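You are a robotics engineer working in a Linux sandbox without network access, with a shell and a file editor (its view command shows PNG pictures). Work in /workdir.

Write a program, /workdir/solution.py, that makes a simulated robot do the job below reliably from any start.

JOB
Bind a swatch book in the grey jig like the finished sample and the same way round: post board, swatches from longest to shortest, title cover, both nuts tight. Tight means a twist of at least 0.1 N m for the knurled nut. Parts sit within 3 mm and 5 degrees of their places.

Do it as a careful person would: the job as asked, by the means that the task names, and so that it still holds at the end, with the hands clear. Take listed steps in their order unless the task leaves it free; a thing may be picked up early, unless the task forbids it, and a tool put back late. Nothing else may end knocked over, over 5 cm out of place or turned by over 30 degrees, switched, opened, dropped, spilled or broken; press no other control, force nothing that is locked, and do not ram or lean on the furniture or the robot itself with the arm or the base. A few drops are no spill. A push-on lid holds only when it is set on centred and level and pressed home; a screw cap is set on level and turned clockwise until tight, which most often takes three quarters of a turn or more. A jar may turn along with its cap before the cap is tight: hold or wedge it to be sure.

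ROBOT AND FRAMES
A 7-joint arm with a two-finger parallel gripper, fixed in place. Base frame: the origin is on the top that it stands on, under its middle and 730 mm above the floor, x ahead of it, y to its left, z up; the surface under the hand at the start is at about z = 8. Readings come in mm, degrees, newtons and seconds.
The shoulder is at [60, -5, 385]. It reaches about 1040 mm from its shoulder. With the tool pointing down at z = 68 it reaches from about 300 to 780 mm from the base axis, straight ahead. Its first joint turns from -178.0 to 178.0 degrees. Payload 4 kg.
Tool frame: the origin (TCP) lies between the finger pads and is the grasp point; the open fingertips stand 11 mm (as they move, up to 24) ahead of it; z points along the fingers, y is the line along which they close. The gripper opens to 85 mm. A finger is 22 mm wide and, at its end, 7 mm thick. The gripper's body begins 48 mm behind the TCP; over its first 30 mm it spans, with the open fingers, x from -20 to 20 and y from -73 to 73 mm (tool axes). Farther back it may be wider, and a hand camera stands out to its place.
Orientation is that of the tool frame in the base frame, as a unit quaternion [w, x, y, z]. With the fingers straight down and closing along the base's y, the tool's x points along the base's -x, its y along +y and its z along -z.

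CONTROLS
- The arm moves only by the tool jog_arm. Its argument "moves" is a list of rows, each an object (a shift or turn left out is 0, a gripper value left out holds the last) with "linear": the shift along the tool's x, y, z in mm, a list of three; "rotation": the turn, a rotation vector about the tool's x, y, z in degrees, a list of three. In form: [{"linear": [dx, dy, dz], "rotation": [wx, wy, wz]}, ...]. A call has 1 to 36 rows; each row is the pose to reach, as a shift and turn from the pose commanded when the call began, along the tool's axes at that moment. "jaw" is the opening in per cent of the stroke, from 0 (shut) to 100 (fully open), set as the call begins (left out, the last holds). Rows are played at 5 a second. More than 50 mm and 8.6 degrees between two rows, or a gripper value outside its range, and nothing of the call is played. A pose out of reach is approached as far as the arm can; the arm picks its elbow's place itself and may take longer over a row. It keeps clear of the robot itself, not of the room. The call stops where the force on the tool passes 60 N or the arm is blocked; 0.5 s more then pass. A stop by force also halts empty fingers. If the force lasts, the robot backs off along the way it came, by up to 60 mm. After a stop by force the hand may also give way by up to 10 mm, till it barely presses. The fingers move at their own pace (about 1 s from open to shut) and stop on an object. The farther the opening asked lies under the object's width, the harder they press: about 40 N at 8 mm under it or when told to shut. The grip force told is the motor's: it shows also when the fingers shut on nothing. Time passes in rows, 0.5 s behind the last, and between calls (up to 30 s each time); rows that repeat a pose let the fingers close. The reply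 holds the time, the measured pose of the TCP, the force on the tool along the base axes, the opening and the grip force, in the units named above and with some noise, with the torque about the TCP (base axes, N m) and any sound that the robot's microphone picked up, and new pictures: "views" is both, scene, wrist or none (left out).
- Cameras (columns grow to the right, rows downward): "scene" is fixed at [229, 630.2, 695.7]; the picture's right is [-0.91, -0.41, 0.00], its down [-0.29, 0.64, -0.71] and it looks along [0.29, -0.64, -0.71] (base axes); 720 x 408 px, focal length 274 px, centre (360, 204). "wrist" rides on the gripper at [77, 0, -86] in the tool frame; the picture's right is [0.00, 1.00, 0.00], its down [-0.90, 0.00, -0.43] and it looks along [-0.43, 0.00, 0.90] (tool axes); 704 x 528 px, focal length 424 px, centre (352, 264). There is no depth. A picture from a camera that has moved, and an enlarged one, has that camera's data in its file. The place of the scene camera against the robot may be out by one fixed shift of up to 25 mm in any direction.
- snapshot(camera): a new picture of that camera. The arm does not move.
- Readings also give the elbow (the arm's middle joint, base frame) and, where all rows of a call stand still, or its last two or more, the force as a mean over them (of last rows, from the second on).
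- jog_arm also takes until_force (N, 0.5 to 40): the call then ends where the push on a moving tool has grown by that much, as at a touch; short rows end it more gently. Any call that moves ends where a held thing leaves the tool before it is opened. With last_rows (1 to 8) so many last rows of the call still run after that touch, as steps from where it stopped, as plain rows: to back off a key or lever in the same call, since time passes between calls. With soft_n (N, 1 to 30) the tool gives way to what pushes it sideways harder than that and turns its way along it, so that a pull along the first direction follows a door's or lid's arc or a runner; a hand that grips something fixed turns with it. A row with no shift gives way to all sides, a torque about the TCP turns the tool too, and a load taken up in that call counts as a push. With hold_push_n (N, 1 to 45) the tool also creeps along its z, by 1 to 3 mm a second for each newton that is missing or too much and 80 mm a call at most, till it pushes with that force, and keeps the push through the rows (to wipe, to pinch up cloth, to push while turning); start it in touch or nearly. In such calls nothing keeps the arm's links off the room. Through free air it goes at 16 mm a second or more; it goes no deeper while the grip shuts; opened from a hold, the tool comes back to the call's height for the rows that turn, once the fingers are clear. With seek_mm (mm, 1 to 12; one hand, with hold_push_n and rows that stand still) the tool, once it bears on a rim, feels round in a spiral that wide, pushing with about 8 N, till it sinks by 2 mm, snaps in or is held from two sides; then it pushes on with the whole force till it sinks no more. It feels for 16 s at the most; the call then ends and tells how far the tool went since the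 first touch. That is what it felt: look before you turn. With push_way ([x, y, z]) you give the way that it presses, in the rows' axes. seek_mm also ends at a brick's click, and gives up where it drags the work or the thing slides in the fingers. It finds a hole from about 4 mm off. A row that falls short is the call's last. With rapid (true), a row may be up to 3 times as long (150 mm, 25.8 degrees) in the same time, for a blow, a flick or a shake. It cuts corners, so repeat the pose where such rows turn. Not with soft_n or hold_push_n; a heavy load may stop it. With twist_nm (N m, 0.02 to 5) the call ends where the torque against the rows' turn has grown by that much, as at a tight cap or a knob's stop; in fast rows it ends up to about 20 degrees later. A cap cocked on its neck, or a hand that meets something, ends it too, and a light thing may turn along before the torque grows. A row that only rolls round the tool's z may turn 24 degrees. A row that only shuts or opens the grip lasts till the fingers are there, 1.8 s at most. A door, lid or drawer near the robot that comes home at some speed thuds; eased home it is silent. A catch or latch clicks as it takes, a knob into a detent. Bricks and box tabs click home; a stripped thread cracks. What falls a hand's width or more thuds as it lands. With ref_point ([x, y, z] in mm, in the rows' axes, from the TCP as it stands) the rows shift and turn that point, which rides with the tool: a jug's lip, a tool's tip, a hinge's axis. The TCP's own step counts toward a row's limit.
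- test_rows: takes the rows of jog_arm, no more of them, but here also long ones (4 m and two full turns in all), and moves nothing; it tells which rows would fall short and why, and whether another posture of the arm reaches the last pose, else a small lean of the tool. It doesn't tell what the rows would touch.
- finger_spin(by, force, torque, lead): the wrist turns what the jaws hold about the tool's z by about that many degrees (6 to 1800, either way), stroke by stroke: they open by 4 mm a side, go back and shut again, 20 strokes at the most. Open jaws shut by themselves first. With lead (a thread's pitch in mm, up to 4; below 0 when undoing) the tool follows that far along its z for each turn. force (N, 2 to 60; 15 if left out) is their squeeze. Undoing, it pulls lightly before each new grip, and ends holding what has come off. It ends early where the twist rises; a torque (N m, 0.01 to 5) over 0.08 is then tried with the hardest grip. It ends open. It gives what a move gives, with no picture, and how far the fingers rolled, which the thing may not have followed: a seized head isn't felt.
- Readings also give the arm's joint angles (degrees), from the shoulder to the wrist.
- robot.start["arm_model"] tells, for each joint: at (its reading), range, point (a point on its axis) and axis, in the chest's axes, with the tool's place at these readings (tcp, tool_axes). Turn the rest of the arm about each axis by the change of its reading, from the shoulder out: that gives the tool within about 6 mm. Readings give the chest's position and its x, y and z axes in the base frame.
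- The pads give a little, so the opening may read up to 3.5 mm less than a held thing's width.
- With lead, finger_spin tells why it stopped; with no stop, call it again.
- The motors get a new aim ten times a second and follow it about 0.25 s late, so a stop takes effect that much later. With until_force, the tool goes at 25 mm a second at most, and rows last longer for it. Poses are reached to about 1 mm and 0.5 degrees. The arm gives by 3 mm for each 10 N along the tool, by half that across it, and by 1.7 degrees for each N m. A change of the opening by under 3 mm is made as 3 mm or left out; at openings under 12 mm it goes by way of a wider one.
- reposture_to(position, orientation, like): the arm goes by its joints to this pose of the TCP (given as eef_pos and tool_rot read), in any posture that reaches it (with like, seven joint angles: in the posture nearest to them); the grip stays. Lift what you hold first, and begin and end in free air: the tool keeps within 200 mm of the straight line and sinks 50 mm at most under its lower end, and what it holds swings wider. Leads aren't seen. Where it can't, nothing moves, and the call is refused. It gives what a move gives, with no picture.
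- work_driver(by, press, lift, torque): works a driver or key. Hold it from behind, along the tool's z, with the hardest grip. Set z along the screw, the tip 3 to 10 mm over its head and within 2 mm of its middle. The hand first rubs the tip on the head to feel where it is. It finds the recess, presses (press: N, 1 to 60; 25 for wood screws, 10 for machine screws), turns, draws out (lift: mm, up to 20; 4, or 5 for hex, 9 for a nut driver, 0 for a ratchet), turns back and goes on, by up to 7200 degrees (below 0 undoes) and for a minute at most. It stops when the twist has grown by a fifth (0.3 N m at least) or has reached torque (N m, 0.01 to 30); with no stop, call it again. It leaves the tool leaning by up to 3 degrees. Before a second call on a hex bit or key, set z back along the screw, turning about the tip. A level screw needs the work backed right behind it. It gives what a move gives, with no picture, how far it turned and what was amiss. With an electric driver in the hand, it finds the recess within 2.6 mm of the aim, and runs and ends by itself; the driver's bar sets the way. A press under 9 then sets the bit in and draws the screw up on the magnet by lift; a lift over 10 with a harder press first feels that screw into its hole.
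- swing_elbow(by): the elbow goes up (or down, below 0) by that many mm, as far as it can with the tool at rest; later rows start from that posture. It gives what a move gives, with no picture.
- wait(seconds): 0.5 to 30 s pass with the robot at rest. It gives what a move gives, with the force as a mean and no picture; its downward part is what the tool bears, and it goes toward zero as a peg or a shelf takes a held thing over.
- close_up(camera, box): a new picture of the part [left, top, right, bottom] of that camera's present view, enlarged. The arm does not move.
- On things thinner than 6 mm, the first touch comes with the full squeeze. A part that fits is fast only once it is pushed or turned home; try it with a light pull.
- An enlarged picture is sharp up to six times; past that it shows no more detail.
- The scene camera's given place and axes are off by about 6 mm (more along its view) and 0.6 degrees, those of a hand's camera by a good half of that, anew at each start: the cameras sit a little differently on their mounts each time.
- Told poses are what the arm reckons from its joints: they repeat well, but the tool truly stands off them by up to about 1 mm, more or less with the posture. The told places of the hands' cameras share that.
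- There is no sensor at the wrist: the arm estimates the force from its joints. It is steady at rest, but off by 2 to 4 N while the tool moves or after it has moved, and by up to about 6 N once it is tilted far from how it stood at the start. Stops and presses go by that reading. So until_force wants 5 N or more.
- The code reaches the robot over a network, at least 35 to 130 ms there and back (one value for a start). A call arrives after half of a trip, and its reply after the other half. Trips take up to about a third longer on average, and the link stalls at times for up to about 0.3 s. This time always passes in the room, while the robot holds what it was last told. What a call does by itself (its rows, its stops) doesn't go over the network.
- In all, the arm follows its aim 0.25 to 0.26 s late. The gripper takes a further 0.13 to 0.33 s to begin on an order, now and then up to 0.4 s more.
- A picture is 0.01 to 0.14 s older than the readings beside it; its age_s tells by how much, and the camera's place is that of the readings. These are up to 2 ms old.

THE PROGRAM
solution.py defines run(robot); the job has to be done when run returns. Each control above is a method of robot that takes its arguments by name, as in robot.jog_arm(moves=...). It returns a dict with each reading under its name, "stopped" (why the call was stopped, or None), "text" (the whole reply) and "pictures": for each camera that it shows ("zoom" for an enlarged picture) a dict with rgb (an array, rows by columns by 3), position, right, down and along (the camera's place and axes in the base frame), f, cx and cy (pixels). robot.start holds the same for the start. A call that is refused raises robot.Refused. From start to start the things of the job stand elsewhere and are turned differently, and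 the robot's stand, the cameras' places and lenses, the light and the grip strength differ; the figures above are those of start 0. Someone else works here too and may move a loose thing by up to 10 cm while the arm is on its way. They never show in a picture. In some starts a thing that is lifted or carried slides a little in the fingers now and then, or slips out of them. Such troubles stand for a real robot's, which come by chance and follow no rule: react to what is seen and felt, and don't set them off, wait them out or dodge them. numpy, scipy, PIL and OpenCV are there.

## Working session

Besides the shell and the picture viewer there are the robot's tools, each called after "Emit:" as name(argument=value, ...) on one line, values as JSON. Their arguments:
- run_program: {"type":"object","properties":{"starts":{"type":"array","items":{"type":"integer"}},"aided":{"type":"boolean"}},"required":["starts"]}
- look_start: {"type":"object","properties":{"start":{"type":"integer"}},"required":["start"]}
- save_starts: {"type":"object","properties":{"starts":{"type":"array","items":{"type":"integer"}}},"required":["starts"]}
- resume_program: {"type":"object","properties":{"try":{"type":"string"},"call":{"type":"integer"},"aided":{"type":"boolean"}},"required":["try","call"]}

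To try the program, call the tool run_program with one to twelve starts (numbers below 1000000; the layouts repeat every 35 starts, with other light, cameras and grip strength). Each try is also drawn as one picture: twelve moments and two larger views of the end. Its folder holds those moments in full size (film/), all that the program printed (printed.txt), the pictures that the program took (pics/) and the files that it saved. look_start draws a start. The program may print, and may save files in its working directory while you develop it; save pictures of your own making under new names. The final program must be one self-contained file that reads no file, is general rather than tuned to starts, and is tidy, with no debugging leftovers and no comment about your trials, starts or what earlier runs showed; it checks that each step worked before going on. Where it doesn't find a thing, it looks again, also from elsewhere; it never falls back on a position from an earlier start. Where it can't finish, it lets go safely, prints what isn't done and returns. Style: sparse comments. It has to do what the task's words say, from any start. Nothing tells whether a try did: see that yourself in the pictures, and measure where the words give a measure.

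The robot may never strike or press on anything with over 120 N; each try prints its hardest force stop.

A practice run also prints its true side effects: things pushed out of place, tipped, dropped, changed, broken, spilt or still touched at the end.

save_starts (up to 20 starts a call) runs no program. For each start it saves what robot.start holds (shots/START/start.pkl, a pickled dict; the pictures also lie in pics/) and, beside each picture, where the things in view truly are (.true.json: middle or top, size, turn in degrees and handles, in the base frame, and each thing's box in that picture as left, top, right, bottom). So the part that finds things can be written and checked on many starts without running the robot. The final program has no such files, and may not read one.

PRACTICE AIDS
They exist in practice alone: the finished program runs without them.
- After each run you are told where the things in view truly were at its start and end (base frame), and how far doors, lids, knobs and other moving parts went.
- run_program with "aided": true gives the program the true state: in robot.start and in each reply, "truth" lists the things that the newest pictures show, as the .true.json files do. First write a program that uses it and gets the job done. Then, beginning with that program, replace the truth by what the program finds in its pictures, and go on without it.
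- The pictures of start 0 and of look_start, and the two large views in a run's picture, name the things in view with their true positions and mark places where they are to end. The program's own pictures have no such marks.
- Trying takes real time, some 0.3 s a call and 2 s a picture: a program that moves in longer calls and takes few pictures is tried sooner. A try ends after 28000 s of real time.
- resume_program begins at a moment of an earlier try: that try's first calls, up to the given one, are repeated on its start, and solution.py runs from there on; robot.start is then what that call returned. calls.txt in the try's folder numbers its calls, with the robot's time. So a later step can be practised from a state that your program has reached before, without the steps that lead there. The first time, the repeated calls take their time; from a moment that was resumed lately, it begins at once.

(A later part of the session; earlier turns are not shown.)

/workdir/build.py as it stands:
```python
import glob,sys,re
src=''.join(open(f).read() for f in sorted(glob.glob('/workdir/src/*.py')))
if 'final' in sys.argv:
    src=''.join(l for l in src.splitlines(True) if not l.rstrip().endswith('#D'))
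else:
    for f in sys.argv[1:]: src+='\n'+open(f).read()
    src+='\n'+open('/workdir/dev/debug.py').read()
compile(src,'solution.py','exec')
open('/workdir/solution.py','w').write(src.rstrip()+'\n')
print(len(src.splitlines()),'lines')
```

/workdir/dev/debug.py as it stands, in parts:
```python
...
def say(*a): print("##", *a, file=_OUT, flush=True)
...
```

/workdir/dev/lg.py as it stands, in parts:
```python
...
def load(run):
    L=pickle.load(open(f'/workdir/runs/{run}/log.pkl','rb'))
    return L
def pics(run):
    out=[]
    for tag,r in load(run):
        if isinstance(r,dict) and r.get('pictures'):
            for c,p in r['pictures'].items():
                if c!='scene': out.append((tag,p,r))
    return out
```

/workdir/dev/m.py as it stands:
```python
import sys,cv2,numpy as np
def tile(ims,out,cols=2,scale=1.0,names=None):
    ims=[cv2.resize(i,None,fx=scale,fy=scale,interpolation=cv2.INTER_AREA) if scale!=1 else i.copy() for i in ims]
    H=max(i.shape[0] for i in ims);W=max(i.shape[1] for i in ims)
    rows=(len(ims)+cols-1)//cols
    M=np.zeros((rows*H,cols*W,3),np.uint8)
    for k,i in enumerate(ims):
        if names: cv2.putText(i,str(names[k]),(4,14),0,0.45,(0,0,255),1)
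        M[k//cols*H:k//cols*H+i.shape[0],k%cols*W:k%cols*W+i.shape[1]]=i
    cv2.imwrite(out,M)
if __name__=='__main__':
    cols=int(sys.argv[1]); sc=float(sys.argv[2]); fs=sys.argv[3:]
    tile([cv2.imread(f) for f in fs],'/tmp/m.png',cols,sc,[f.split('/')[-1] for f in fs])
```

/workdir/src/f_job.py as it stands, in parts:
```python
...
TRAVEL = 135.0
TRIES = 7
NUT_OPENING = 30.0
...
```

```bash
cd /workdir; cat dev/exp2.py; sed -n 245,256p runs/012_start16/calls.txt | cut -c1-200; cat > /tmp/v.py <<'E'
import sys,pickle,cv2,numpy as np
sys.path.insert(0,'/workdir/dev')
from m import tile
P=dict(pickle.load(open('/workdir/runs/012_start16/pics.pkl','rb')))
ims=[cv2.imdecode(P[n]['pictures']['wrist']['rgb'],1)[:,:,::-1] for n in (204,230,210,248)]
ims=[cv2.resize(i[100:400,200:500],None,fx=2,fy=2,interpolation=cv2.INTER_CUBIC) for i in ims]
tile(ims,'/tmp/m.png',2,1.0,[204,230,210,248])
E
python3 /tmp/v.py
```

```text
def run(robot):
    def peek(tag,rows,**k):
        r=robot.jog_arm(moves=rows,views='wrist',**k); w,x,y,z=r['tool_rot']
        say(tag,[(t['yaw']) for t in r['truth'] if ('nut' in t['name'] and t['centre'][2]>20) or 'board' in t['name']],r['ft_torque'][2],round(np.degrees(2*np.arctan2(y,x)),1),r['width'],r['gripper_force'],r['stopped'])
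    roll=lambda a:[{'rotation':[0,0,a]}]*3
    peek('shut',[{}]*7,jaw=0)
    for k in range(4): peek('back',roll(-5))
    for k in range(14): peek('on',roll(3))
    peek('open',[{}]*6,jaw=36)
    peek('shut',[{}]*7,jaw=0)
    peek('back',[{'rotation':[0,0,-5*k]} for k in range(1,9)]+[{'rotation':[0,0,-40]}]*2)
    peek('on',[{'rotation':[0,0,2*k]} for k in range(1,36)],twist_nm=0.22)
    peek('still',[{}]*3)
    peek('open',[{}]*6,jaw=36)
245 631.5 s jog_arm
246 632.9 s jog_arm
247 634.5 s jog_arm
248 636.2 s jog_arm
249 637.4 s jog_arm
250 639.4 s jog_arm
251 640.8 s jog_arm
252 642.2 s jog_arm
253 643.4 s jog_arm
254 645.4 s jog_arm
255 646.7 s jog_arm
256 648.2 s jog_arm
```

View /tmp/m.png

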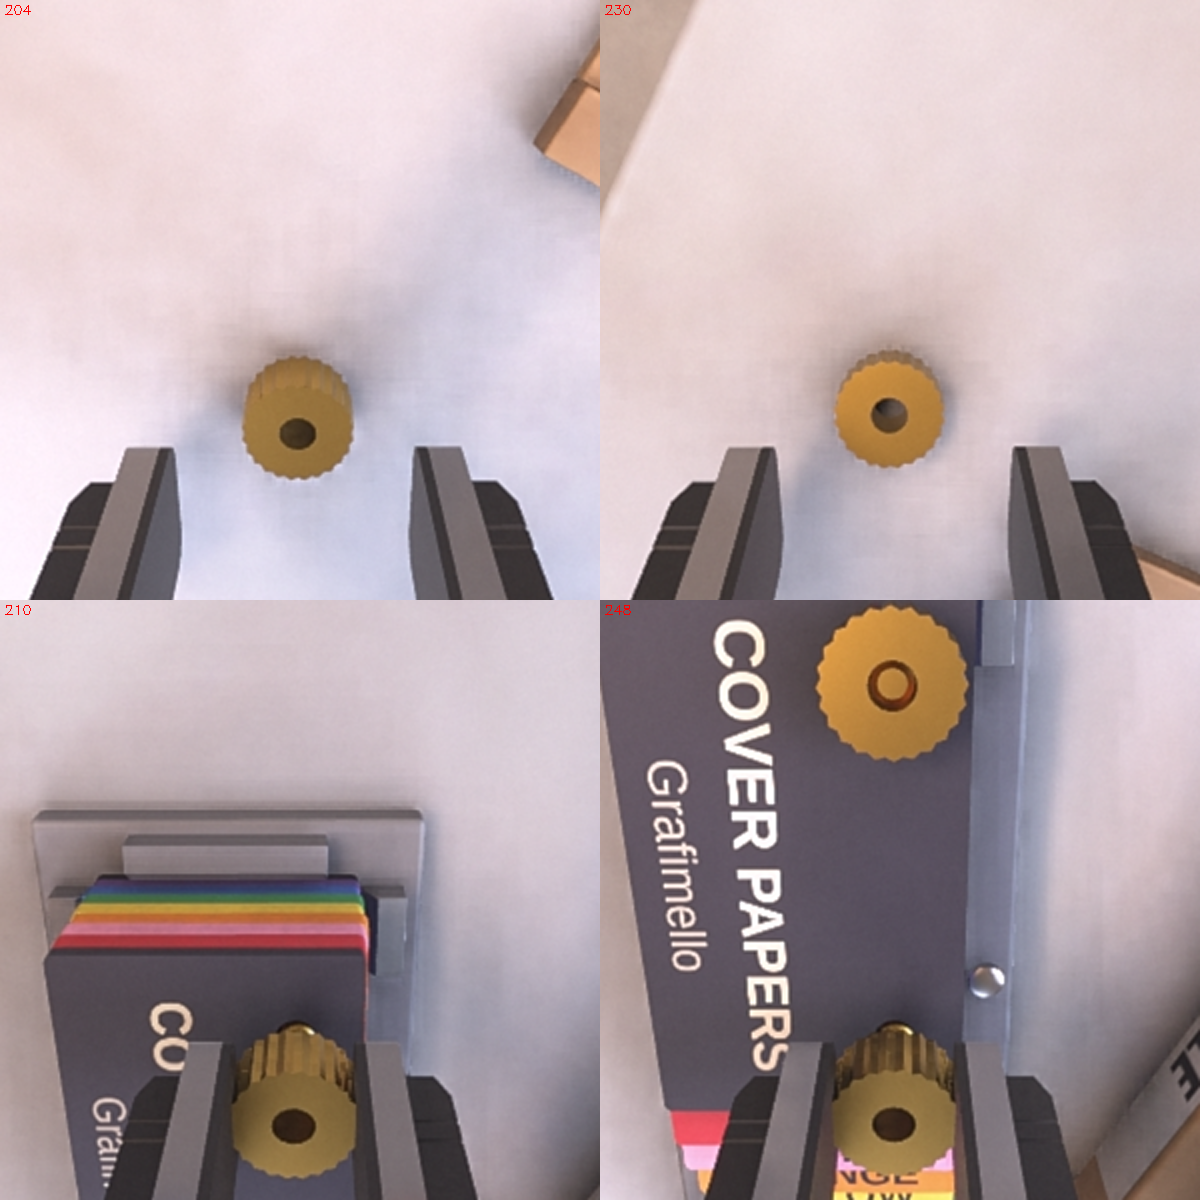

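```bash
cd /workdir; cat > dev/exp3.py <<'E'
def run(robot):
    def peek(tag,rows,**k):
        r=robot.jog_arm(moves=rows,views='wrist',**k)
        say(tag,[(t['centre'],t['yaw'],t.get('tilt')) for t in r['truth'] if ('nut' in t['name'] and t['centre'][2]>20)],r['eef_pos'],r['force'],r['width'],r['gripper_force'],r['stopped'])
    peek('down',[{'linear':[0,0,0.8*k]} for k in range(1,8)],until_force=6)
    peek('still',[{}]*3)
    r=robot.finger_spin(by=400,force=15,torque=0.25,lead=1.0)
    peek('still',[{}]*3)
    peek('shut',[{}]*7,jaw=16)
    peek('up',[{'linear':[0,0,-0.8*k]} for k in range(1,8)],until_force=6)
    peek('still',[{}]*3)
E
python3 build.py dev/exp3.py
```

```text
1596 lines
```

Emit:
resume_program(try="012_start16", call=251, aided=true)

```text
start 16: the program ran to its end; ended at 684 s after 7 calls; force stops 0; side effects: w swatch nut0 is still touched; picture: runs/013_start16/film.png
truly, at the start (base frame, mm): post board middle [463.0, 252.0, 29.0], turned 13.0 degrees; paper swatch middle [207.0, 152.0, 10.0], turned 165.0 degrees; paper swatch middle [702.0, 177.0, 10.0], turned -178.0 degrees; paper swatch middle [250.0, 315.0, 10.0], turned 165.0 degrees; paper swatch middle [709.0, 9.0, 10.0], turned -178.0 degrees; paper swatch middle [185.0, 71.0, 10.0], turned 165.0 degrees; paper swatch middle [699.0, 261.0, 10.0], turned -178.0 degrees; paper swatch middle [706.0, 93.0, 10.0], turned -178.0 degrees; title cover middle [229.0, 233.0, 10.0], turned 165.0 degrees; knurled nut middle [750.0, 347.0, 6.0], turned -5.0 degrees; knurled nut middle [602.0, 307.0, 6.0], turned 172.0 degrees; finished sample middle [456.0, 13.0, 37.0], turned 153.0 degrees; slat rest middle [436.0, 297.0, 4.0], turned -168.0 degrees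; slat rest middle [218.0, 193.0, 4.0], turned 165.0 degrees; slat rest middle [704.0, 135.0, 4.0], turned -178.0 degrees
truly, at the end (base frame, mm): post board middle [480.0, 140.0, 31.0], turned 180.0 degrees; paper swatch middle [484.0, 140.0, 13.0], turned -180.0 degrees; paper swatch middle [490.0, 140.0, 18.0], turned -180.0 degrees; paper swatch middle [495.0, 140.0, 22.0], turned -180.0 degrees; paper swatch middle [499.0, 140.0, 27.0], turned 180.0 degrees; paper swatch middle [505.0, 139.0, 31.0], turned 180.0 degrees; paper swatch middle [510.0, 140.0, 36.0], turned 180.0 degrees; paper swatch middle [515.0, 140.0, 40.0], turned 180.0 degrees; title cover middle [520.0, 140.0, 44.0], turned 180.0 degrees; knurled nut middle [488.0, 125.0, 56.0], turned 175.0 degrees; knurled nut middle [551.0, 125.0, 51.0], turned 121.0 degrees; finished sample middle [456.0, 13.0, 37.0], turned 153.0 degrees; slat rest middle [436.0, 297.0, 4.0], turned -168.0 degrees; slat rest middle [704.0, 135.0, 4.0], turned -178.0 degrees; slat rest middle [218.0, 193.0, 4.0], turned 165.0 degrees
truly, parts that move: second left window sash turns from 0 (shut) to 80 (open) degrees: 0 at the start, 0 to 0 on the way, 0 at the end
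```

```bash
cd /workdir; cat runs/013_start16/log.txt | cut -c1-260; cat runs/013_start16/printed.txt
```

```text
1 jog_arm {'moves': 7, 'views': 'wrist', 'until_force': 6} t 642.6 [489.1, 125.2, 72.1] F [-1.3, -3.2, 2.8] M [0.41, 0.02, 0.41] w 18.9 31.8 q [17, 48, 1, 107, -2, 25, -14] stopped in row 6: the force on the tool changed by as much as was asked; the commanded 
      TEXT stopped in row 6: the force on the tool changed by as much as was asked; the commanded pose now lies on the row's line, as far along as the tool got
      TRUTH ('post board', (174.0, 54.0, 46.0)) ([480.0, 140.0, 31.0], 180.0, 0, [8.0, 54.0])
      TRUTH ('paper swatch', (164.0, 54.0, 4.0)) ([484.0, 140.0, 13.0], 180.0, 0, [11.0, 16.0])
      TRUTH ('paper swatch', (154.0, 54.0, 4.0)) ([490.0, 140.0, 18.0], 180.0, 0, [15.0, 20.0])
      TRUTH ('paper swatch', (144.0, 54.0, 4.0)) ([495.0, 140.0, 22.0], 180.0, 0, [20.0, 24.0])
      TRUTH ('paper swatch', (134.0, 54.0, 4.0)) ([500.0, 140.0, 27.0], 180.0, 0, [24.0, 29.0])
      TRUTH ('paper swatch', (124.0, 54.0, 4.0)) ([505.0, 140.0, 31.0], 180.0, 0, [29.0, 33.0])
      TRUTH ('paper swatch', (114.0, 54.0, 4.0)) ([510.0, 140.0, 36.0], 179.0, 0, [33.0, 38.0])
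      TRUTH ('paper swatch', (104.0, 54.0, 4.0)) ([515.0, 140.0, 40.0], 180.0, 0, [38.0, 42.0])
      TRUTH ('title cover', (94.0, 54.0, 3.0)) ([520.0, 140.0, 44.0], 180.0, 0, [42.0, 45.0])
      TRUTH ('knurled nut', (20.0, 19.0, 11.0)) ([489.0, 125.0, 51.0], -144.0, 180, [45.0, 56.0])
      TRUTH ('knurled nut', (20.0, 19.0, 11.0)) ([551.0, 125.0, 51.0], 121.0, 0, [45.0, 56.0])
      TRUTH ('finished sample', (200.0, 84.0, 73.0)) ([456.0, 13.0, 37.0], 153.0, 0, [0.0, 73.0])
      TRUTH ('slat rest', (132.0, 76.0, 8.0)) ([436.0, 297.0, 4.0], -168.0, 0, [0.0, 8.0])
      TRUTH ('slat rest', (68.0, 330.0, 8.0)) ([704.0, 135.0, 4.0], -178.0, 0, [0.0, 8.0])
      TRUTH ('slat rest', (68.0, 330.0, 8.0)) ([218.0, 193.0, 4.0], 165.0, 0, [0.0, 8.0])
## down [([489.0, 125.0, 51.0], -144.0, 180), ([551.0, 125.0, 51.0], 121.0, 0)] [489.1, 125.2, 72.1] [-1.3, -3.2, 2.8] 18.9 31.8 stopped in row 6: the force on the tool changed by as much as was asked; the commanded pose now lies on the row's line, as far alon
2 jog_arm {'moves': 3, 'views': 'wrist'} t 643.8 [489.1, 125.2, 72.1] F [-1.3, -3.2, 2.6] M [0.41, 0.01, 0.41] w 18.9 31.8 q [17, 48, 1, 107, -2, 25, -14] 
      TRUTH ('slat rest', (68.0, 330.0, 8.0)) ([704.0, 135.0, 4.0], -178.0, 0, [0.0, 8.0])
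      TRUTH ('slat rest', (68.0, 330.0, 8.0)) ([218.0, 193.0, 4.0], 165.0, 0, [0.0, 8.0])
## still [([489.0, 125.0, 51.0], -144.0, 180), ([551.0, 125.0, 51.0], 121.0, 0)] [489.1, 125.2, 72.1] [-1.3, -3.2, 2.6] 18.9 31.8 None
3 finger_spin {'by': 400, 'force': 15, 'torque': 0.2, 'lead': 1.0} t 676.8 [488.6, 124.6, 71.9] F [-1.5, -0.5, 1.6] M [0.02, -0.06, 0.23] w 29.1 0.1 q [23, 48, 10, 108, -18, 26, -41] 
      TEXT fingers rolled: 400.0 | strokes: 4
4 jog_arm {'moves': 3, 'views': 'wrist'} t 678.0 [488.5, 124.6, 71.9] F [-1.5, -0.5, 1.5] M [0.02, -0.06, 0.22] w 29.1 0.0 q [23, 48, 11, 108, -18, 26, -41] 
      TRUTH ('paper swatch', (164.0, 54.0, 4.0)) ([484.0, 140.0, 13.0], -180.0, 0, [11.0, 16.0])
      TRUTH ('paper swatch', (154.0, 54.0, 4.0)) ([490.0, 140.0, 18.0], -180.0, 0, [15.0, 20.0])
      TRUTH ('paper swatch', (144.0, 54.0, 4.0)) ([495.0, 139.0, 22.0], -180.0, 0, [20.0, 24.0])
      TRUTH ('paper swatch', (134.0, 54.0, 4.0)) ([499.0, 140.0, 27.0], 180.0, 0, [24.0, 29.0])
      TRUTH ('paper swatch', (124.0, 54.0, 4.0)) ([505.0, 139.0, 31.0], 180.0, 0, [29.0, 33.0])
      TRUTH ('paper swatch', (114.0, 54.0, 4.0)) ([510.0, 140.0, 36.0], 180.0, 0, [33.0, 38.0])
      TRUTH ('knurled nut', (20.0, 19.0, 11.0)) ([488.0, 125.0, 51.0], 175.0, 180, [45.0, 56.0])
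      TRUTH ('slat rest', (68.0, 330.0, 8.0)) ([704.0, 135.0, 4.0], -178.0, 0, [0.0, 8.0])
      TRUTH ('slat rest', (68.0, 330.0, 8.0)) ([218.0, 193.0, 4.0], 165.0, 0, [0.0, 8.0])
## still [([488.0, 125.0, 51.0], 175.0, 180), ([551.0, 125.0, 51.0], 121.0, 0)] [488.5, 124.6, 71.9] [-1.5, -0.5, 1.5] 29.1 0.0 None
5 jog_arm {'moves': 7, 'views': 'wrist', 'jaw': 16} t 680.5 [488.5, 124.6, 71.9] F [-1.5, -0.4, 1.6] M [0.02, -0.07, 0.21] w 18.9 42.0 q [23, 48, 11, 108, -18, 26, -41] 
      TRUTH ('slat rest', (68.0, 330.0, 8.0)) ([704.0, 135.0, 4.0], -178.0, 0, [0.0, 8.0])
      TRUTH ('slat rest', (68.0, 330.0, 8.0)) ([218.0, 193.0, 4.0], 165.0, 0, [0.0, 8.0])
## shut [([488.0, 125.0, 51.0], 175.0, 180), ([551.0, 125.0, 51.0], 121.0, 0)] [488.5, 124.6, 71.9] [-1.5, -0.4, 1.6] 18.9 42.0 None
6 jog_arm {'moves': 7, 'views': 'wrist', 'until_force': 6} t 682.5 [488.7, 124.8, 77.8] F [0.4, -1.4, 0.4] M [0.11, 0.21, 0.18] w 18.9 41.9 q [24, 47, 11, 108, -18, 26, -41] 
      TRUTH ('paper swatch', (144.0, 54.0, 4.0)) ([495.0, 140.0, 22.0], -180.0, 0, [20.0, 24.0])
      TRUTH ('knurled nut', (20.0, 19.0, 11.0)) ([488.0, 125.0, 56.0], 175.0, 180, [51.0, 62.0])
      TRUTH ('knurled nut', (20.0, 19.0, 11.0)) ([551.0, 125.0, 51.0], 121.0, 0, [45.0, 56.0])
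      TRUTH ('slat rest', (68.0, 330.0, 8.0)) ([704.0, 135.0, 4.0], -178.0, 0, [0.0, 8.0])
      TRUTH ('slat rest', (68.0, 330.0, 8.0)) ([218.0, 193.0, 4.0], 165.0, 0, [0.0, 8.0])
## up [([488.0, 125.0, 56.0], 175.0, 180), ([551.0, 125.0, 51.0], 121.0, 0)] [488.7, 124.8, 77.8] [0.4, -1.4, 0.4] 18.9 41.9 None
7 jog_arm {'moves': 3, 'views': 'wrist'} t 683.7 [488.7, 124.8, 77.7] F [0.3, -1.3, 0.3] M [0.08, 0.2, 0.19] w 18.9 41.6 q [24, 47, 11, 108, -18, 26, -41] 
      TRUTH ('slat rest', (68.0, 330.0, 8.0)) ([704.0, 135.0, 4.0], -178.0, 0, [0.0, 8.0])
      TRUTH ('slat rest', (68.0, 330.0, 8.0)) ([218.0, 193.0, 4.0], 165.0, 0, [0.0, 8.0])
## still [([488.0, 125.0, 56.0], 175.0, 180), ([551.0, 125.0, 51.0], 121.0, 0)] [488.7, 124.8, 77.7] [0.3, -1.3, 0.3] 18.9 41.6 None
## real 878
```

```bash
cd /workdir; sed -i 's/^TRIES = 7/TRIES = 4/' src/f_job.py; python3 build.py
```

```text
1584 lines
```

Emit:
run_program(starts=[1,2,4,5,6,7,8,9,10,11,12,13], aided=true)

```text
start 1: the program ran to its end; ended at 400 s after 215 calls; force stops 0; side effects: none; picture: runs/014_start1/film.png
truly, at the start (base frame, mm): post board middle [526.0, 297.0, 31.0], turned -20.0 degrees; paper swatch middle [315.0, 115.0, 10.0], turned -171.0 degrees; paper swatch middle [769.0, 232.0, 10.0], turned 168.0 degrees; paper swatch middle [287.0, 280.0, 10.0], turned -171.0 degrees; paper swatch middle [734.0, 68.0, 10.0], turned 168.0 degrees; paper swatch middle [329.0, 32.0, 10.0], turned -171.0 degrees; paper swatch middle [786.0, 314.0, 10.0], turned 168.0 degrees; paper swatch middle [751.0, 150.0, 10.0], turned 168.0 degrees; title cover middle [301.0, 198.0, 10.0], turned -171.0 degrees; knurled nut middle [650.0, -107.0, 6.0], turned 72.0 degrees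; knurled nut middle [279.0, 359.0, 6.0], turned -96.0 degrees; finished sample middle [517.0, -36.0, 37.0], turned 171.0 degrees; slat rest middle [308.0, 156.0, 4.0], turned -171.0 degrees; slat rest middle [572.0, 331.0, 4.0], turned 173.0 degrees; second left window handle middle [285.0, -229.0, 447.0], turned to 0.0 degrees (shut 0.0, open 90.0); slat rest middle [760.0, 191.0, 4.0], turned 168.0 degrees
truly, at the end (base frame, mm): post board middle [530.0, 140.0, 31.0], turned -180.0 degrees; paper swatch middle [535.0, 140.0, 13.0], turned 180.0 degrees; paper swatch middle [540.0, 140.0, 18.0], turned 180.0 degrees; paper swatch middle [545.0, 140.0, 22.0], turned 180.0 degrees; paper swatch middle [551.0, 140.0, 26.0], turned 180.0 degrees; paper swatch middle [556.0, 141.0, 31.0], turned 180.0 degrees; paper swatch middle [561.0, 140.0, 35.0], turned 180.0 degrees; paper swatch middle [566.0, 141.0, 40.0], turned 180.0 degrees; title cover middle [571.0, 140.0, 44.0], turned 180.0 degrees; knurled nut middle [749.0, -120.0, 6.0], turned 66.0 degrees; knurled nut middle [279.0, 359.0, 6.0], turned -96.0 degrees; finished sample middle [517.0, -36.0, 37.0], turned 171.0 degrees; slat rest middle [760.0, 191.0, 4.0], turned 168.0 degrees
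truly, parts that move: second left window handle turns from 0 (shut) to 90 (open) degrees: 0 at the start, 0 to 0 on the way, 0 at the end; second left window sash turns from 0 (shut) to 80 (open) degrees: 0 at the start, 0 to 0 on the way, 0 at the end
Stopped because the arm fell short. Not done: nut, nut.

start 2: the program ran to its end; ended at 813 s after 244 calls; force stops 0; side effects: none; picture: runs/014_start2/film.png
truly, at the start (base frame, mm): post board middle [545.0, 303.0, 31.0], turned 145.0 degrees; paper swatch middle [307.0, 115.0, 10.0], turned -162.0 degrees; paper swatch middle [736.0, 248.0, 10.0], turned 180.0 degrees; paper swatch middle [255.0, 275.0, 10.0], turned -162.0 degrees; paper swatch middle [735.0, 80.0, 10.0], turned 180.0 degrees; paper swatch middle [333.0, 35.0, 10.0], turned -162.0 degrees; paper swatch middle [736.0, 332.0, 10.0], turned 180.0 degrees; paper swatch middle [736.0, 164.0, 10.0], turned 180.0 degrees; title cover middle [281.0, 195.0, 10.0], turned -162.0 degrees; knurled nut middle [332.0, 381.0, 6.0], turned 112.0 degrees; knurled nut middle [553.0, 76.0, 6.0], turned -84.0 degrees; finished sample middle [536.0, -16.0, 37.0], turned 167.0 degrees; second left window handle middle [285.0, -229.0, 447.0], turned to 0.0 degrees (shut 0.0, open 90.0); second left window sash middle [539.0, -303.0, 585.0], turned to 0.0 degrees (shut 0.0, open 80.0)
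truly, at the end (base frame, mm): post board middle [530.0, 140.0, 31.0], turned 180.0 degrees; paper swatch middle [534.0, 140.0, 13.0], turned 180.0 degrees; paper swatch middle [539.0, 140.0, 18.0], turned 180.0 degrees; paper swatch middle [545.0, 140.0, 22.0], turned 179.0 degrees; paper swatch middle [550.0, 140.0, 27.0], turned 179.0 degrees; paper swatch middle [555.0, 140.0, 31.0], turned 179.0 degrees; paper swatch middle [560.0, 140.0, 36.0], turned 179.0 degrees; paper swatch middle [565.0, 140.0, 40.0], turned 179.0 degrees; title cover middle [570.0, 140.0, 44.0], turned 179.0 degrees; knurled nut middle [539.0, 125.0, 51.0], turned 26.0 degrees; knurled nut middle [601.0, 125.0, 51.0], turned -171.0 degrees; finished sample middle [536.0, -16.0, 37.0], turned 167.0 degrees; slat rest middle [529.0, 322.0, 4.0], turned 175.0 degrees; slat rest middle [736.0, 206.0, 4.0], turned 180.0 degrees; slat rest middle [294.0, 155.0, 4.0], turned -162.0 degrees
truly, parts that move: second left window handle turns from 0 (shut) to 90 (open) degrees: 0 at the start, 0 to 0 on the way, 0 at the end; second left window sash turns from 0 (shut) to 80 (open) degrees: 0 at the start, 0 to 0 on the way, 0 at the end
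The swatch book is bound and both nuts are tight.

start 4: the program ran to its end; ended at 342 s after 189 calls; force stops 0; side effects: none; picture: runs/014_start4/film.png
truly, at the start (base frame, mm): post board middle [512.0, 288.0, 31.0], turned 165.0 degrees; paper swatch middle [331.0, 107.0, 10.0], turned -178.0 degrees; paper swatch middle [728.0, 171.0, 10.0], turned 180.0 degrees; paper swatch middle [326.0, 275.0, 10.0], turned -178.0 degrees; paper swatch middle [728.0, 3.0, 10.0], turned 180.0 degrees; paper swatch middle [333.0, 23.0, 10.0], turned -178.0 degrees; paper swatch middle [729.0, 255.0, 10.0], turned 180.0 degrees; paper swatch middle [728.0, 87.0, 10.0], turned 180.0 degrees; title cover middle [328.0, 191.0, 10.0], turned -178.0 degrees; knurled nut middle [835.0, 192.0, 6.0], turned 52.0 degrees; knurled nut middle [510.0, 80.0, 6.0], turned 122.0 degrees; slat rest middle [512.0, 288.0, 4.0], turned 165.0 degrees; slat rest middle [329.0, 149.0, 4.0], turned -178.0 degrees
truly, at the end (base frame, mm): post board middle [530.0, 140.0, 31.0], turned -180.0 degrees; paper swatch middle [535.0, 140.0, 13.0], turned 180.0 degrees; paper swatch middle [541.0, 140.0, 18.0], turned 180.0 degrees; paper swatch middle [546.0, 140.0, 22.0], turned 180.0 degrees; paper swatch middle [551.0, 140.0, 26.0], turned 180.0 degrees; paper swatch middle [556.0, 141.0, 31.0], turned 179.0 degrees; paper swatch middle [561.0, 141.0, 35.0], turned 179.0 degrees; paper swatch middle [566.0, 140.0, 40.0], turned 179.0 degrees; title cover middle [456.0, 194.0, 11.0], turned -176.0 degrees; knurled nut middle [835.0, 192.0, 6.0], turned 52.0 degrees; knurled nut middle [510.0, 80.0, 6.0], turned 122.0 degrees; slat rest middle [329.0, 149.0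, 4.0], turned -178.0 degrees; slat rest middle [512.0, 288.0, 4.0], turned 165.0 degrees; finished sample middle [522.0, -43.0, 37.0], turned -175.0 degrees; slat rest middle [728.0, 129.0, 4.0], turned 180.0 degrees
truly, parts that move: second left window sash turns from 0 (shut) to 80 (open) degrees: 0 at the start, 0 to 0 on the way, 0 at the end
Stopped because something is in the way beside the title cover. Not done: title cover, nut, nut.

start 5: the program ran to its end; ended at 827 s after 247 calls; force stops 0; side effects: none; picture: runs/014_start5/film.png
truly, at the start (base frame, mm): post board middle [605.0, 268.0, 31.0], turned -60.0 degrees; paper swatch middle [272.0, 154.0, 10.0], turned -169.0 degrees; paper swatch middle [777.0, 157.0, 10.0], turned -174.0 degrees; paper swatch middle [240.0, 319.0, 10.0], turned -169.0 degrees; paper swatch middle [794.0, -10.0, 10.0], turned -174.0 degrees; paper swatch middle [287.0, 72.0, 10.0], turned -169.0 degrees; paper swatch middle [769.0, 241.0, 10.0], turned -174.0 degrees; paper swatch middle [785.0, 73.0, 10.0], turned -174.0 degrees; title cover middle [256.0, 237.0, 10.0], turned -169.0 degrees; knurled nut middle [513.0, 191.0, 6.0], turned -18.0 degrees; knurled nut middle [473.0, 214.0, 6.0], turned -98.0 degrees; second left window handle middle [285.0, -229.0, 447.0], turned to 0.0 degrees (shut 0.0, open 90.0); finished sample middle [498.0, -31.0, 37.0], turned -151.0 degrees; second left window sash middle [539.0, -303.0, 585.0], turned to 0.0 degrees (shut 0.0, open 80.0)
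truly, at the end (base frame, mm): post board middle [530.0, 140.0, 31.0], turned 180.0 degrees; paper swatch middle [534.0, 140.0, 13.0], turned 180.0 degrees; paper swatch middle [540.0, 140.0, 18.0], turned 180.0 degrees; paper swatch middle [545.0, 140.0, 22.0], turned 180.0 degrees; paper swatch middle [550.0, 140.0, 27.0], turned 180.0 degrees; paper swatch middle [555.0, 140.0, 31.0], turned 180.0 degrees; paper swatch middle [560.0, 140.0, 36.0], turned 180.0 degrees; paper swatch middle [565.0, 140.0, 40.0], turned 180.0 degrees; title cover middle [570.0, 140.0, 44.0], turned 179.0 degrees; knurled nut middle [601.0, 125.0, 51.0], turned -114.0 degrees; knurled nut middle [539.0, 125.0, 51.0], turned -150.0 degrees; finished sample middle [498.0, -31.0, 37.0], turned -151.0 degrees; slat rest middle [530.0, 320.0, 4.0], turned 180.0 degrees; slat rest middle [781.0, 115.0, 4.0], turned -174.0 degrees; slat rest middle [264.0, 196.0, 4.0], turned -169.0 degrees
truly, parts that move: second left window handle turns from 0 (shut) to 90 (open) degrees: 0 at the start, 0 to 0 on the way, 0 at the end; second left window sash turns from 0 (shut) to 80 (open) degrees: 0 at the start, 0 to 0 on the way, 0 at the end
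The swatch book is bound and both nuts are tight.

start 6: the program ran to its end; ended at 785 s after 231 calls; force stops 0; side effects: none; picture: runs/014_start6/film.png
truly, at the start (base frame, mm): post board middle [606.0, 171.0, 30.0], turned 114.0 degrees; paper swatch middle [313.0, 70.0, 10.0], turned 170.0 degrees; paper swatch middle [783.0, 103.0, 10.0], turned -179.0 degrees; paper swatch middle [341.0, 235.0, 10.0], turned 170.0 degrees; paper swatch middle [788.0, -65.0, 10.0], turned -179.0 degrees; paper swatch middle [298.0, -13.0, 10.0], turned 170.0 degrees; paper swatch middle [781.0, 187.0, 10.0], turned -179.0 degrees; paper swatch middle [786.0, 19.0, 10.0], turned -179.0 degrees; title cover middle [327.0, 153.0, 10.0], turned 170.0 degrees; knurled nut middle [583.0, -34.0, 6.0], turned 53.0 degrees; knurled nut middle [473.0, 137.0, 6.0], turned -115.0 degrees; slat rest middle [530.0, 220.0, 4.0], turned 180.0 degrees; slat rest middle [320.0, 111.0, 4.0], turned 170.0 degrees
truly, at the end (base frame, mm): post board middle [530.0, 40.0, 31.0], turned 180.0 degrees; paper swatch middle [535.0, 40.0, 13.0], turned 180.0 degrees; paper swatch middle [541.0, 40.0, 18.0], turned 179.0 degrees; paper swatch middle [546.0, 40.0, 22.0], turned 179.0 degrees; paper swatch middle [550.0, 40.0, 27.0], turned 179.0 degrees; paper swatch middle [555.0, 40.0, 31.0], turned 179.0 degrees; paper swatch middle [560.0, 40.0, 36.0], turned 180.0 degrees; paper swatch middle [566.0, 40.0, 40.0], turned 180.0 degrees; title cover middle [571.0, 40.0, 44.0], turned 180.0 degrees; knurled nut middle [539.0, 25.0, 51.0], turned 27.0 degrees; knurled nut middle [601.0, 25.0, 51.0], turned -172.0 degrees; finished sample middle [508.0, -135.0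, 37.0], turned 176.0 degrees; slat rest middle [530.0, 220.0, 4.0], turned 180.0 degrees; slat rest middle [320.0, 111.0, 4.0], turned 170.0 degrees; slat rest middle [784.0, 61.0, 4.0], turned -179.0 degrees
The swatch book is bound and both nuts are tight.

start 7: the program ran to its end; ended at 785 s after 235 calls; force stops 0; side effects: none; picture: runs/014_start7/film.png
truly, at the start (base frame, mm): post board middle [445.0, 227.0, 29.0], turned 65.0 degrees; paper swatch middle [262.0, 96.0, 10.0], turned 173.0 degrees; paper swatch middle [728.0, 69.0, 10.0], turned -180.0 degrees; paper swatch middle [283.0, 263.0, 10.0], turned 173.0 degrees; paper swatch middle [729.0, -99.0, 10.0], turned -180.0 degrees; paper swatch middle [251.0, 13.0, 10.0], turned 173.0 degrees; paper swatch middle [728.0, 153.0, 10.0], turned -180.0 degrees; paper swatch middle [728.0, -15.0, 10.0], turned -180.0 degrees; title cover middle [273.0, 179.0, 10.0], turned 173.0 degrees; knurled nut middle [551.0, 190.0, 6.0], turned 110.0 degrees; knurled nut middle [559.0, 140.0, 6.0], turned -72.0 degrees; finished sample middle [464.0, -83.0, 37.0], turned -177.0 degrees; slat rest middle [728.0, 27.0, 4.0], turned -180.0 degrees; slat rest middle [495.0, 274.0, 4.0], turned 172.0 degrees; slat rest middle [267.0, 138.0, 4.0], turned 173.0 degrees
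truly, at the end (base frame, mm): post board middle [530.0, 90.0, 31.0], turned 180.0 degrees; paper swatch middle [535.0, 90.0, 13.0], turned 180.0 degrees; paper swatch middle [540.0, 90.0, 18.0], turned 180.0 degrees; paper swatch middle [545.0, 90.0, 22.0], turned 179.0 degrees; paper swatch middle [550.0, 90.0, 27.0], turned 179.0 degrees; paper swatch middle [555.0, 90.0, 31.0], turned 179.0 degrees; paper swatch middle [560.0, 90.0, 36.0], turned 179.0 degrees; paper swatch middle [565.0, 90.0, 40.0], turned 179.0 degrees; title cover middle [570.0, 90.0, 44.0], turned 179.0 degrees; knurled nut middle [601.0, 75.0, 51.0], turned 77.0 degrees; knurled nut middle [539.0, 75.0, 51.0], turned -167.0 degrees; finished sample middle [464.0, -83.0, 37.0], turned -177.0 degrees; slat rest middle [728.0, 27.0, 4.0], turned -180.0 degrees; slat rest middle [495.0, 274.0, 4.0], turned 172.0 degrees; slat rest middle [267.0, 138.0, 4.0], turned 173.0 degrees
truly, parts that move: second left window handle turns from 0 (shut) to 90 (open) degrees: 0 at the start, 0 to 0 on the way, 0 at the end; second left window sash turns from 0 (shut) to 80 (open) degrees: 0 at the start, 0 to 0 on the way, 0 at the end
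The swatch book is bound and both nuts are tight.

start 8: the program ran to its end; ended at 774 s after 224 calls; force stops 0; side effects: none; picture: runs/014_start8/film.png
truly, at the start (base frame, mm): post board middle [609.0, -19.0, 29.0], turned -120.0 degrees; paper swatch middle [284.0, -239.0, 10.0], turned -161.0 degrees; paper swatch middle [764.0, -186.0, 10.0], turned 172.0 degrees; paper swatch middle [230.0, -80.0, 10.0], turned -161.0 degrees; paper swatch middle [742.0, -353.0, 10.0], turned 172.0 degrees; paper swatch middle [312.0, -318.0, 10.0], turned -161.0 degrees; paper swatch middle [775.0, -103.0, 10.0], turned 172.0 degrees; paper swatch middle [753.0, -270.0, 10.0], turned 172.0 degrees; title cover middle [257.0, -159.0, 10.0], turned -161.0 degrees; knurled nut middle [738.0, -18.0, 6.0], turned -5.0 degrees; knurled nut middle [421.0, 4.0, 6.0], turned 164.0 degrees; slat rest middle [530.0, 20.0, 4.0], turned -180.0 degrees
truly, at the end (base frame, mm): post board middle [530.0, -160.0, 31.0], turned 180.0 degrees; paper swatch middle [535.0, -160.0, 13.0], turned 180.0 degrees; paper swatch middle [541.0, -160.0, 18.0], turned 180.0 degrees; paper swatch middle [546.0, -160.0, 22.0], turned 179.0 degrees; paper swatch middle [551.0, -160.0, 27.0], turned 179.0 degrees; paper swatch middle [556.0, -160.0, 31.0], turned 179.0 degrees; paper swatch middle [561.0, -160.0, 36.0], turned 179.0 degrees; paper swatch middle [566.0, -160.0, 40.0], turned 179.0 degrees; title cover middle [571.0, -160.0, 44.0], turned 179.0 degrees; knurled nut middle [539.0, -175.0, 51.0], turned -15.0 degrees; knurled nut middle [601.0, -175.0, 51.0], turned 154.0 degrees; finished sample middle [503.0, -277.0, 37.0], turned -167.0 degrees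; slat rest middle [530.0, 20.0, 4.0], turned -180.0 degrees; slat rest middle [759.0, -228.0, 4.0], turned 172.0 degrees; slat rest middle [271.0, -199.0, 4.0], turned -161.0 degrees
truly, parts that move: second left window handle turns from 0 (shut) to 90 (open) degrees: 0 at the start, 0 to 0 on the way, 0 at the end; second left window sash turns from 0 (shut) to 80 (open) degrees: 0 at the start, 0 to 0 on the way, 0 at the end
The swatch book is bound and both nuts are tight.

start 9: the program ran to its end; ended at 815 s after 254 calls; force stops 0; side effects: none; picture: runs/014_start9/film.png
truly, at the start (base frame, mm): post board middle [544.0, 152.0, 31.0], turned 105.0 degrees; paper swatch middle [257.0, 163.0, 10.0], turned 170.0 degrees; paper swatch middle [755.0, 103.0, 10.0], turned -180.0 degrees; paper swatch middle [287.0, 328.0, 10.0], turned 170.0 degrees; paper swatch middle [755.0, -65.0, 10.0], turned -180.0 degrees; paper swatch middle [242.0, 80.0, 10.0], turned 170.0 degrees; paper swatch middle [755.0, 187.0, 10.0], turned -180.0 degrees; paper swatch middle [755.0, 19.0, 10.0], turned -180.0 degrees; title cover middle [272.0, 246.0, 10.0], turned 170.0 degrees; knurled nut middle [383.0, 219.0, 6.0], turned -19.0 degrees; knurled nut middle [425.0, 199.0, 6.0], turned -65.0 degrees; slat rest middle [530.0, 320.0, 4.0], turned -180.0 degrees; finished sample middle [524.0, -39.0, 37.0], turned 167.0 degrees; slat rest middle [265.0, 204.0, 4.0], turned 170.0 degrees; slat rest middle [755.0, 61.0, 4.0], turned -180.0 degrees
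truly, at the end (base frame, mm): post board middle [530.0, 140.0, 31.0], turned 180.0 degrees; paper swatch middle [535.0, 140.0, 13.0], turned 180.0 degrees; paper swatch middle [540.0, 140.0, 18.0], turned 180.0 degrees; paper swatch middle [545.0, 140.0, 22.0], turned 180.0 degrees; paper swatch middle [550.0, 140.0, 27.0], turned 179.0 degrees; paper swatch middle [555.0, 140.0, 31.0], turned 179.0 degrees; paper swatch middle [560.0, 140.0, 36.0], turned 179.0 degrees; paper swatch middle [565.0, 140.0, 40.0], turned 179.0 degrees; title cover middle [570.0, 140.0, 44.0], turned 179.0 degrees; knurled nut middle [539.0, 125.0, 51.0], turned -63.0 degrees; knurled nut middle [601.0, 125.0, 51.0], turned -54.0 degrees; finished sample middle [524.0, -39.0, 37.0], turned 167.0 degrees; slat rest middle [530.0, 320.0, 4.0], turned -180.0 degrees; slat rest middle [755.0, 61.0, 4.0], turned -180.0 degrees; slat rest middle [265.0, 204.0, 4.0], turned 170.0 degrees
truly, parts that move: second left window handle turns from 0 (shut) to 90 (open) degrees: 0 at the start, 0 to 0 on the way, 0 at the end; second left window sash turns from 0 (shut) to 80 (open) degrees: 0 at the start, 0 to 0 on the way, 0 at the end
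The swatch book is bound and both nuts are tight.

start 10: the program ran to its end; ended at 552 s after 312 calls; force stops 0; side effects: none; picture: runs/014_start10/film.png
truly, at the start (base frame, mm): post board middle [520.0, 281.0, 31.0], turned -172.0 degrees; paper swatch middle [271.0, 141.0, 10.0], turned 159.0 degrees; paper swatch middle [736.0, 194.0, 10.0], turned -177.0 degrees; paper swatch middle [331.0, 298.0, 10.0], turned 159.0 degrees; paper swatch middle [745.0, 26.0, 10.0], turned -177.0 degrees; paper swatch middle [241.0, 63.0, 10.0], turned 159.0 degrees; paper swatch middle [732.0, 278.0, 10.0], turned -177.0 degrees; paper swatch middle [741.0, 110.0, 10.0], turned -177.0 degrees; title cover middle [301.0, 220.0, 10.0], turned 159.0 degrees; knurled nut middle [495.0, 204.0, 6.0], turned 2.0 degrees; knurled nut middle [435.0, 85.0, 6.0], turned 93.0 degrees; slat rest middle [508.0, 294.0, 4.0], turned -161.0 degrees; slat rest middle [286.0, 180.0, 4.0], turned 159.0 degrees; slat rest middle [739.0, 152.0, 4.0], turned -177.0 degrees; finished sample middle [526.0, -40.0, 37.0], turned -175.0 degrees
truly, at the end (base frame, mm): post board middle [532.0, 163.0, 37.0], turned -163.0 degrees; paper swatch middle [537.0, 164.0, 19.0], turned -162.0 degrees; paper swatch middle [542.0, 165.0, 24.0], turned -162.0 degrees; paper swatch middle [546.0, 167.0, 28.0], turned -163.0 degrees; paper swatch middle [551.0, 169.0, 33.0], turned -163.0 degrees; paper swatch middle [556.0, 171.0, 37.0], turned -163.0 degrees; paper swatch middle [560.0, 172.0, 42.0], turned -163.0 degrees; paper swatch middle [565.0, 174.0, 46.0], turned -163.0 degrees; title cover middle [571.0, 175.0, 50.0], turned -162.0 degrees; knurled nut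 middle [604.0, 171.0, 64.0], turned -65.0 degrees; knurled nut middle [435.0, 86.0, 6.0], turned 101.0 degrees; finished sample middle [526.0, -40.0, 37.0], turned -175.0 degrees; slat rest middle [286.0, 180.0, 4.0], turned 159.0 degrees; slat rest middle [508.0, 294.0, 4.0], turned -161.0 degrees; slat rest middle [739.0, 152.0, 4.0], turned -177.0 degrees
truly, parts that move: second left window sash turns from 0 (shut) to 80 (open) degrees: 0 at the start, 0 to 0 on the way, 0 at the end
Stopped because the nut does not go onto the post. Not done: nut, nut.

start 11: the program ran to its end; ended at 805 s after 241 calls; force stops 0; side effects: none; picture: runs/014_start11/film.png
truly, at the start (base frame, mm): post board middle [555.0, 285.0, 31.0], turned 166.0 degrees; paper swatch middle [312.0, 106.0, 10.0], turned 179.0 degrees; paper swatch middle [763.0, 192.0, 10.0], turned 175.0 degrees; paper swatch middle [315.0, 274.0, 10.0], turned 179.0 degrees; paper swatch middle [749.0, 24.0, 10.0], turned 175.0 degrees; paper swatch middle [310.0, 22.0, 10.0], turned 179.0 degrees; paper swatch middle [769.0, 276.0, 10.0], turned 175.0 degrees; paper swatch middle [756.0, 108.0, 10.0], turned 175.0 degrees; title cover middle [313.0, 190.0, 10.0], turned 179.0 degrees; knurled nut middle [847.0, 334.0, 6.0], turned 164.0 degrees; knurled nut middle [483.0, 76.0, 6.0], turned -148.0 degrees; finished sample middle [503.0, -63.0, 37.0], turned 168.0 degrees; second left window sash middle [539.0, -303.0, 585.0], turned to 0.0 degrees (shut 0.0, open 80.0); slat rest middle [759.0, 150.0, 4.0], turned 175.0 degrees
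truly, at the end (base frame, mm): post board middle [530.0, 140.0, 31.0], turned 180.0 degrees; paper swatch middle [535.0, 140.0, 13.0], turned 180.0 degrees; paper swatch middle [540.0, 140.0, 18.0], turned 180.0 degrees; paper swatch middle [545.0, 139.0, 22.0], turned -180.0 degrees; paper swatch middle [550.0, 140.0, 27.0], turned 180.0 degrees; paper swatch middle [555.0, 140.0, 31.0], turned 180.0 degrees; paper swatch middle [560.0, 140.0, 36.0], turned 180.0 degrees; paper swatch middle [565.0, 140.0, 40.0], turned 180.0 degrees; title cover middle [570.0, 140.0, 44.0], turned 180.0 degrees; knurled nut middle [539.0, 125.0, 51.0], turned 116.0 degrees; knurled nut middle [601.0, 125.0, 51.0], turned 122.0 degrees; slat rest middle [498.0, 266.0, 4.0], turned -177.0 degrees; finished sample middle [503.0, -63.0, 37.0], turned 168.0 degrees; slat rest middle [759.0, 150.0, 4.0], turned 175.0 degrees; slat rest middle [312.0, 148.0, 4.0], turned 179.0 degrees
truly, parts that move: second left window sash turns from 0 (shut) to 80 (open) degrees: 0 at the start, 0 to 0 on the way, 0 at the end
The swatch book is bound and both nuts are tight.

start 12: the program ran to its end; ended at 825 s after 251 calls; force stops 0; side effects: none; picture: runs/014_start12/film.png
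truly, at the start (base frame, mm): post board middle [512.0, 286.0, 31.0], turned 138.0 degrees; paper swatch middle [291.0, 134.0, 10.0], turned 180.0 degrees; paper swatch middle [760.0, 136.0, 10.0], turned 180.0 degrees; paper swatch middle [292.0, 302.0, 10.0], turned 180.0 degrees; paper swatch middle [760.0, -32.0, 10.0], turned 180.0 degrees; paper swatch middle [291.0, 50.0, 10.0], turned 180.0 degrees; paper swatch middle [760.0, 220.0, 10.0], turned 180.0 degrees; paper swatch middle [760.0, 52.0, 10.0], turned 180.0 degrees; title cover middle [291.0, 218.0, 10.0], turned 180.0 degrees; knurled nut middle [436.0, 73.0, 6.0], turned -144.0 degrees; knurled nut middle [651.0, 158.0, 6.0], turned 105.0 degrees; second left window handle middle [285.0, -229.0, 447.0], turned to 0.0 degrees (shut 0.0, open 90.0); finished sample middle [535.0, -48.0, 37.0], turned -169.0 degrees; second left window sash middle [539.0, -303.0, 585.0], turned to 0.0 degrees (shut 0.0, open 80.0)
truly, at the end (base frame, mm): post board middle [530.0, 140.0, 31.0], turned 180.0 degrees; paper swatch middle [535.0, 140.0, 13.0], turned 180.0 degrees; paper swatch middle [540.0, 140.0, 18.0], turned 180.0 degrees; paper swatch middle [545.0, 140.0, 22.0], turned 179.0 degrees; paper swatch middle [550.0, 140.0, 27.0], turned 179.0 degrees; paper swatch middle [555.0, 140.0, 31.0], turned 180.0 degrees; paper swatch middle [560.0, 140.0, 36.0], turned -179.0 degrees; paper swatch middle [565.0, 139.0, 40.0], turned 180.0 degrees; title cover middle [570.0, 139.0, 44.0], turned 180.0 degrees; knurled nut middle [539.0, 125.0, 51.0], turned 126.0 degrees; knurled nut middle [601.0, 125.0, 51.0], turned 70.0 degrees; finished sample middle [535.0, -48.0, 37.0], turned -169.0 degrees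; slat rest middle [559.0, 304.0, 4.0], turned 178.0 degrees; slat rest middle [760.0, 94.0, 4.0], turned 180.0 degrees; slat rest middle [291.0, 176.0, 4.0], turned 180.0 degrees
truly, parts that move: second left window handle turns from 0 (shut) to 90 (open) degrees: 0 at the start, 0 to 0 on the way, 0 at the end; second left window sash turns from 0 (shut) to 80 (open) degrees: 0 at the start, 0 to 0 on the way, 0 at the end
The swatch book is bound and both nuts are tight.

start 13: the program ran to its end; ended at 779 s after 223 calls; force stops 0; side effects: none; picture: runs/014_start13/film.png
truly, at the start (base frame, mm): post board middle [426.0, 268.0, 28.0], turned 65.0 degrees; paper swatch middle [306.0, 102.0, 10.0], turned -171.0 degrees; paper swatch middle [781.0, 238.0, 10.0], turned 178.0 degrees; paper swatch middle [279.0, 268.0, 10.0], turned -171.0 degrees; paper swatch middle [774.0, 70.0, 10.0], turned 178.0 degrees; paper swatch middle [319.0, 19.0, 10.0], turned -171.0 degrees; paper swatch middle [785.0, 322.0, 10.0], turned 178.0 degrees; paper swatch middle [778.0, 154.0, 10.0], turned 178.0 degrees; title cover middle [292.0, 185.0, 10.0], turned -171.0 degrees; knurled nut middle [619.0, 193.0, 6.0], turned -101.0 degrees; knurled nut middle [562.0, 233.0, 6.0], turned -108.0 degrees; slat rest middle [530.0, 320.0, 4.0], turned -180.0 degrees; slat rest middle [299.0, 144.0, 4.0], turned -171.0 degrees; finished sample middle [521.0, -20.0, 37.0], turned -159.0 degrees; slat rest middle [779.0, 196.0, 4.0], turned 178.0 degrees
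truly, at the end (base frame, mm): post board middle [530.0, 140.0, 31.0], turned 180.0 degrees; paper swatch middle [535.0, 140.0, 13.0], turned 180.0 degrees; paper swatch middle [541.0, 140.0, 18.0], turned 180.0 degrees; paper swatch middle [546.0, 140.0, 22.0], turned 180.0 degrees; paper swatch middle [551.0, 140.0, 27.0], turned 180.0 degrees; paper swatch middle [556.0, 140.0, 31.0], turned 180.0 degrees; paper swatch middle [561.0, 140.0, 36.0], turned 180.0 degrees; paper swatch middle [566.0, 140.0, 40.0], turned 179.0 degrees; title cover middle [571.0, 140.0, 44.0], turned 180.0 degrees; knurled nut middle [601.0, 125.0, 51.0], turned 163.0 degrees; knurled nut middle [539.0, 125.0, 51.0], turned -153.0 degrees; finished sample middle [521.0, -20.0, 37.0], turned -159.0 degrees; slat rest middle [530.0, 320.0, 4.0], turned 180.0 degrees; slat rest middle [299.0, 143.0, 4.0], turned -171.0 degrees; slat rest middle [779.0, 196.0, 4.0], turned 178.0 degrees
truly, parts that move: second left window handle turns from 0 (shut) to 90 (open) degrees: 0 at the start, 0 to 0 on the way, 0 at the end; second left window sash turns from 0 (shut) to 80 (open) degrees: 0 at the start, 0 to 0 on the way, 0 at the end
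The swatch book is bound and both nuts are tight.
```

```bash
cd /workdir; for d in runs/014_*; do echo "== $d"; grep -n "TROUBLE\|left the tool\|real" $d/log.txt | cut -c1-170 | sed 's/jog_arm.*F \[/[/' ; done
```

```text
== runs/014_start1
669:## TROUBLE (0,) something is in the way beside the nut
699:## TROUBLE (0,) the arm fell short
722:## TROUBLE (0,) the arm fell short
745:## TROUBLE (0,) the arm fell short
751:## real 466
== runs/014_start10
779:## TROUBLE (0,) the arm fell short
780:193 [-1.4, -0.8, -0.2] M [0.12, -0.21, 0.0] w 12.5 0.1 q [5, 52, -23, 91, 26, 43, -18] stopped in row 4: the hel
781:      TEXT stopped in row 4: the held thing left the tool; the commanded pose is now the measured one
913:## TROUBLE (0,) the nut does not go onto the post
1043:## TROUBLE (0,) the nut does not go onto the post
1173:## TROUBLE (0,) the nut does not go onto the post
1180:## real 698
== runs/014_start11
821:## real 1250
== runs/014_start12
790:223 [-0.6, 0.1, -0.9] M [0.1, -0.1, 0.14] w 13.2 0.0 q [5, 45, -8, 119, 19, 18, 23] stopped in row 5: the held thin
791:      TEXT stopped in row 5: the held thing left the tool; the commanded pose is now the measured one
792:## TROUBLE (1,) the arm stopped: stopped in row 5: the held thing left the tool; the commanded pose is now the measured one
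885:## real 1423
== runs/014_start13
763:## real 1293
== runs/014_start2
866:## real 1299
== runs/014_start4
581:164 [-0.8, -0.4, -0.6] M [-0.02, -0.2, -0.03] w 47.3 0.1 q [17, 46, -10, 102, 14, 33, -36] sto
582:      TEXT stopped in row 7: the held thing left the tool; the commanded pose is now the measured one
586:## TROUBLE ('title cover',) the arm stopped: stopped in row 7: the held thing left the tool; the commanded pose is now the measured one
611:## TROUBLE ('title cover',) something is in the way beside the title cover
629:## TROUBLE ('title cover',) something is in the way beside the title cover
647:## TROUBLE ('title cover',) something is in the way beside the title cover
651:## real 411
== runs/014_start5
737:## TROUBLE (1,) the nut has moved
832:## real 1362
== runs/014_start6
793:## real 1286
== runs/014_start7
858:## real 1276
== runs/014_start8
794:## real 1276
== runs/014_start9
321:70 [-0.6, -0.6, 0.1] M [0.01, -0.09, -0.01] w 49.5 0.0 q [16, 48, -9, 97, 11, 36, -31] stopped
322:      TEXT stopped in row 14: the held thing left the tool; the commanded pose is now the measured one
326:## TROUBLE ('green swatch',) the arm stopped: stopped in row 14: the held thing left the tool; the commanded pose is now the measured one
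520:138 [0.4, -1.3, -0.1] M [0.2, 0.11, -0.08] w 48.8 0.0 q [13, 69, -10, 46, 14, 58, -22] stopped in row 6: the held 
521:      TEXT stopped in row 6: the held thing left the tool; the commanded pose is now the measured one
522:## TROUBLE ('pink swatch',) the arm stopped: stopped in row 6: the held thing left the tool; the commanded pose is now the measured one
903:## real 1392
```

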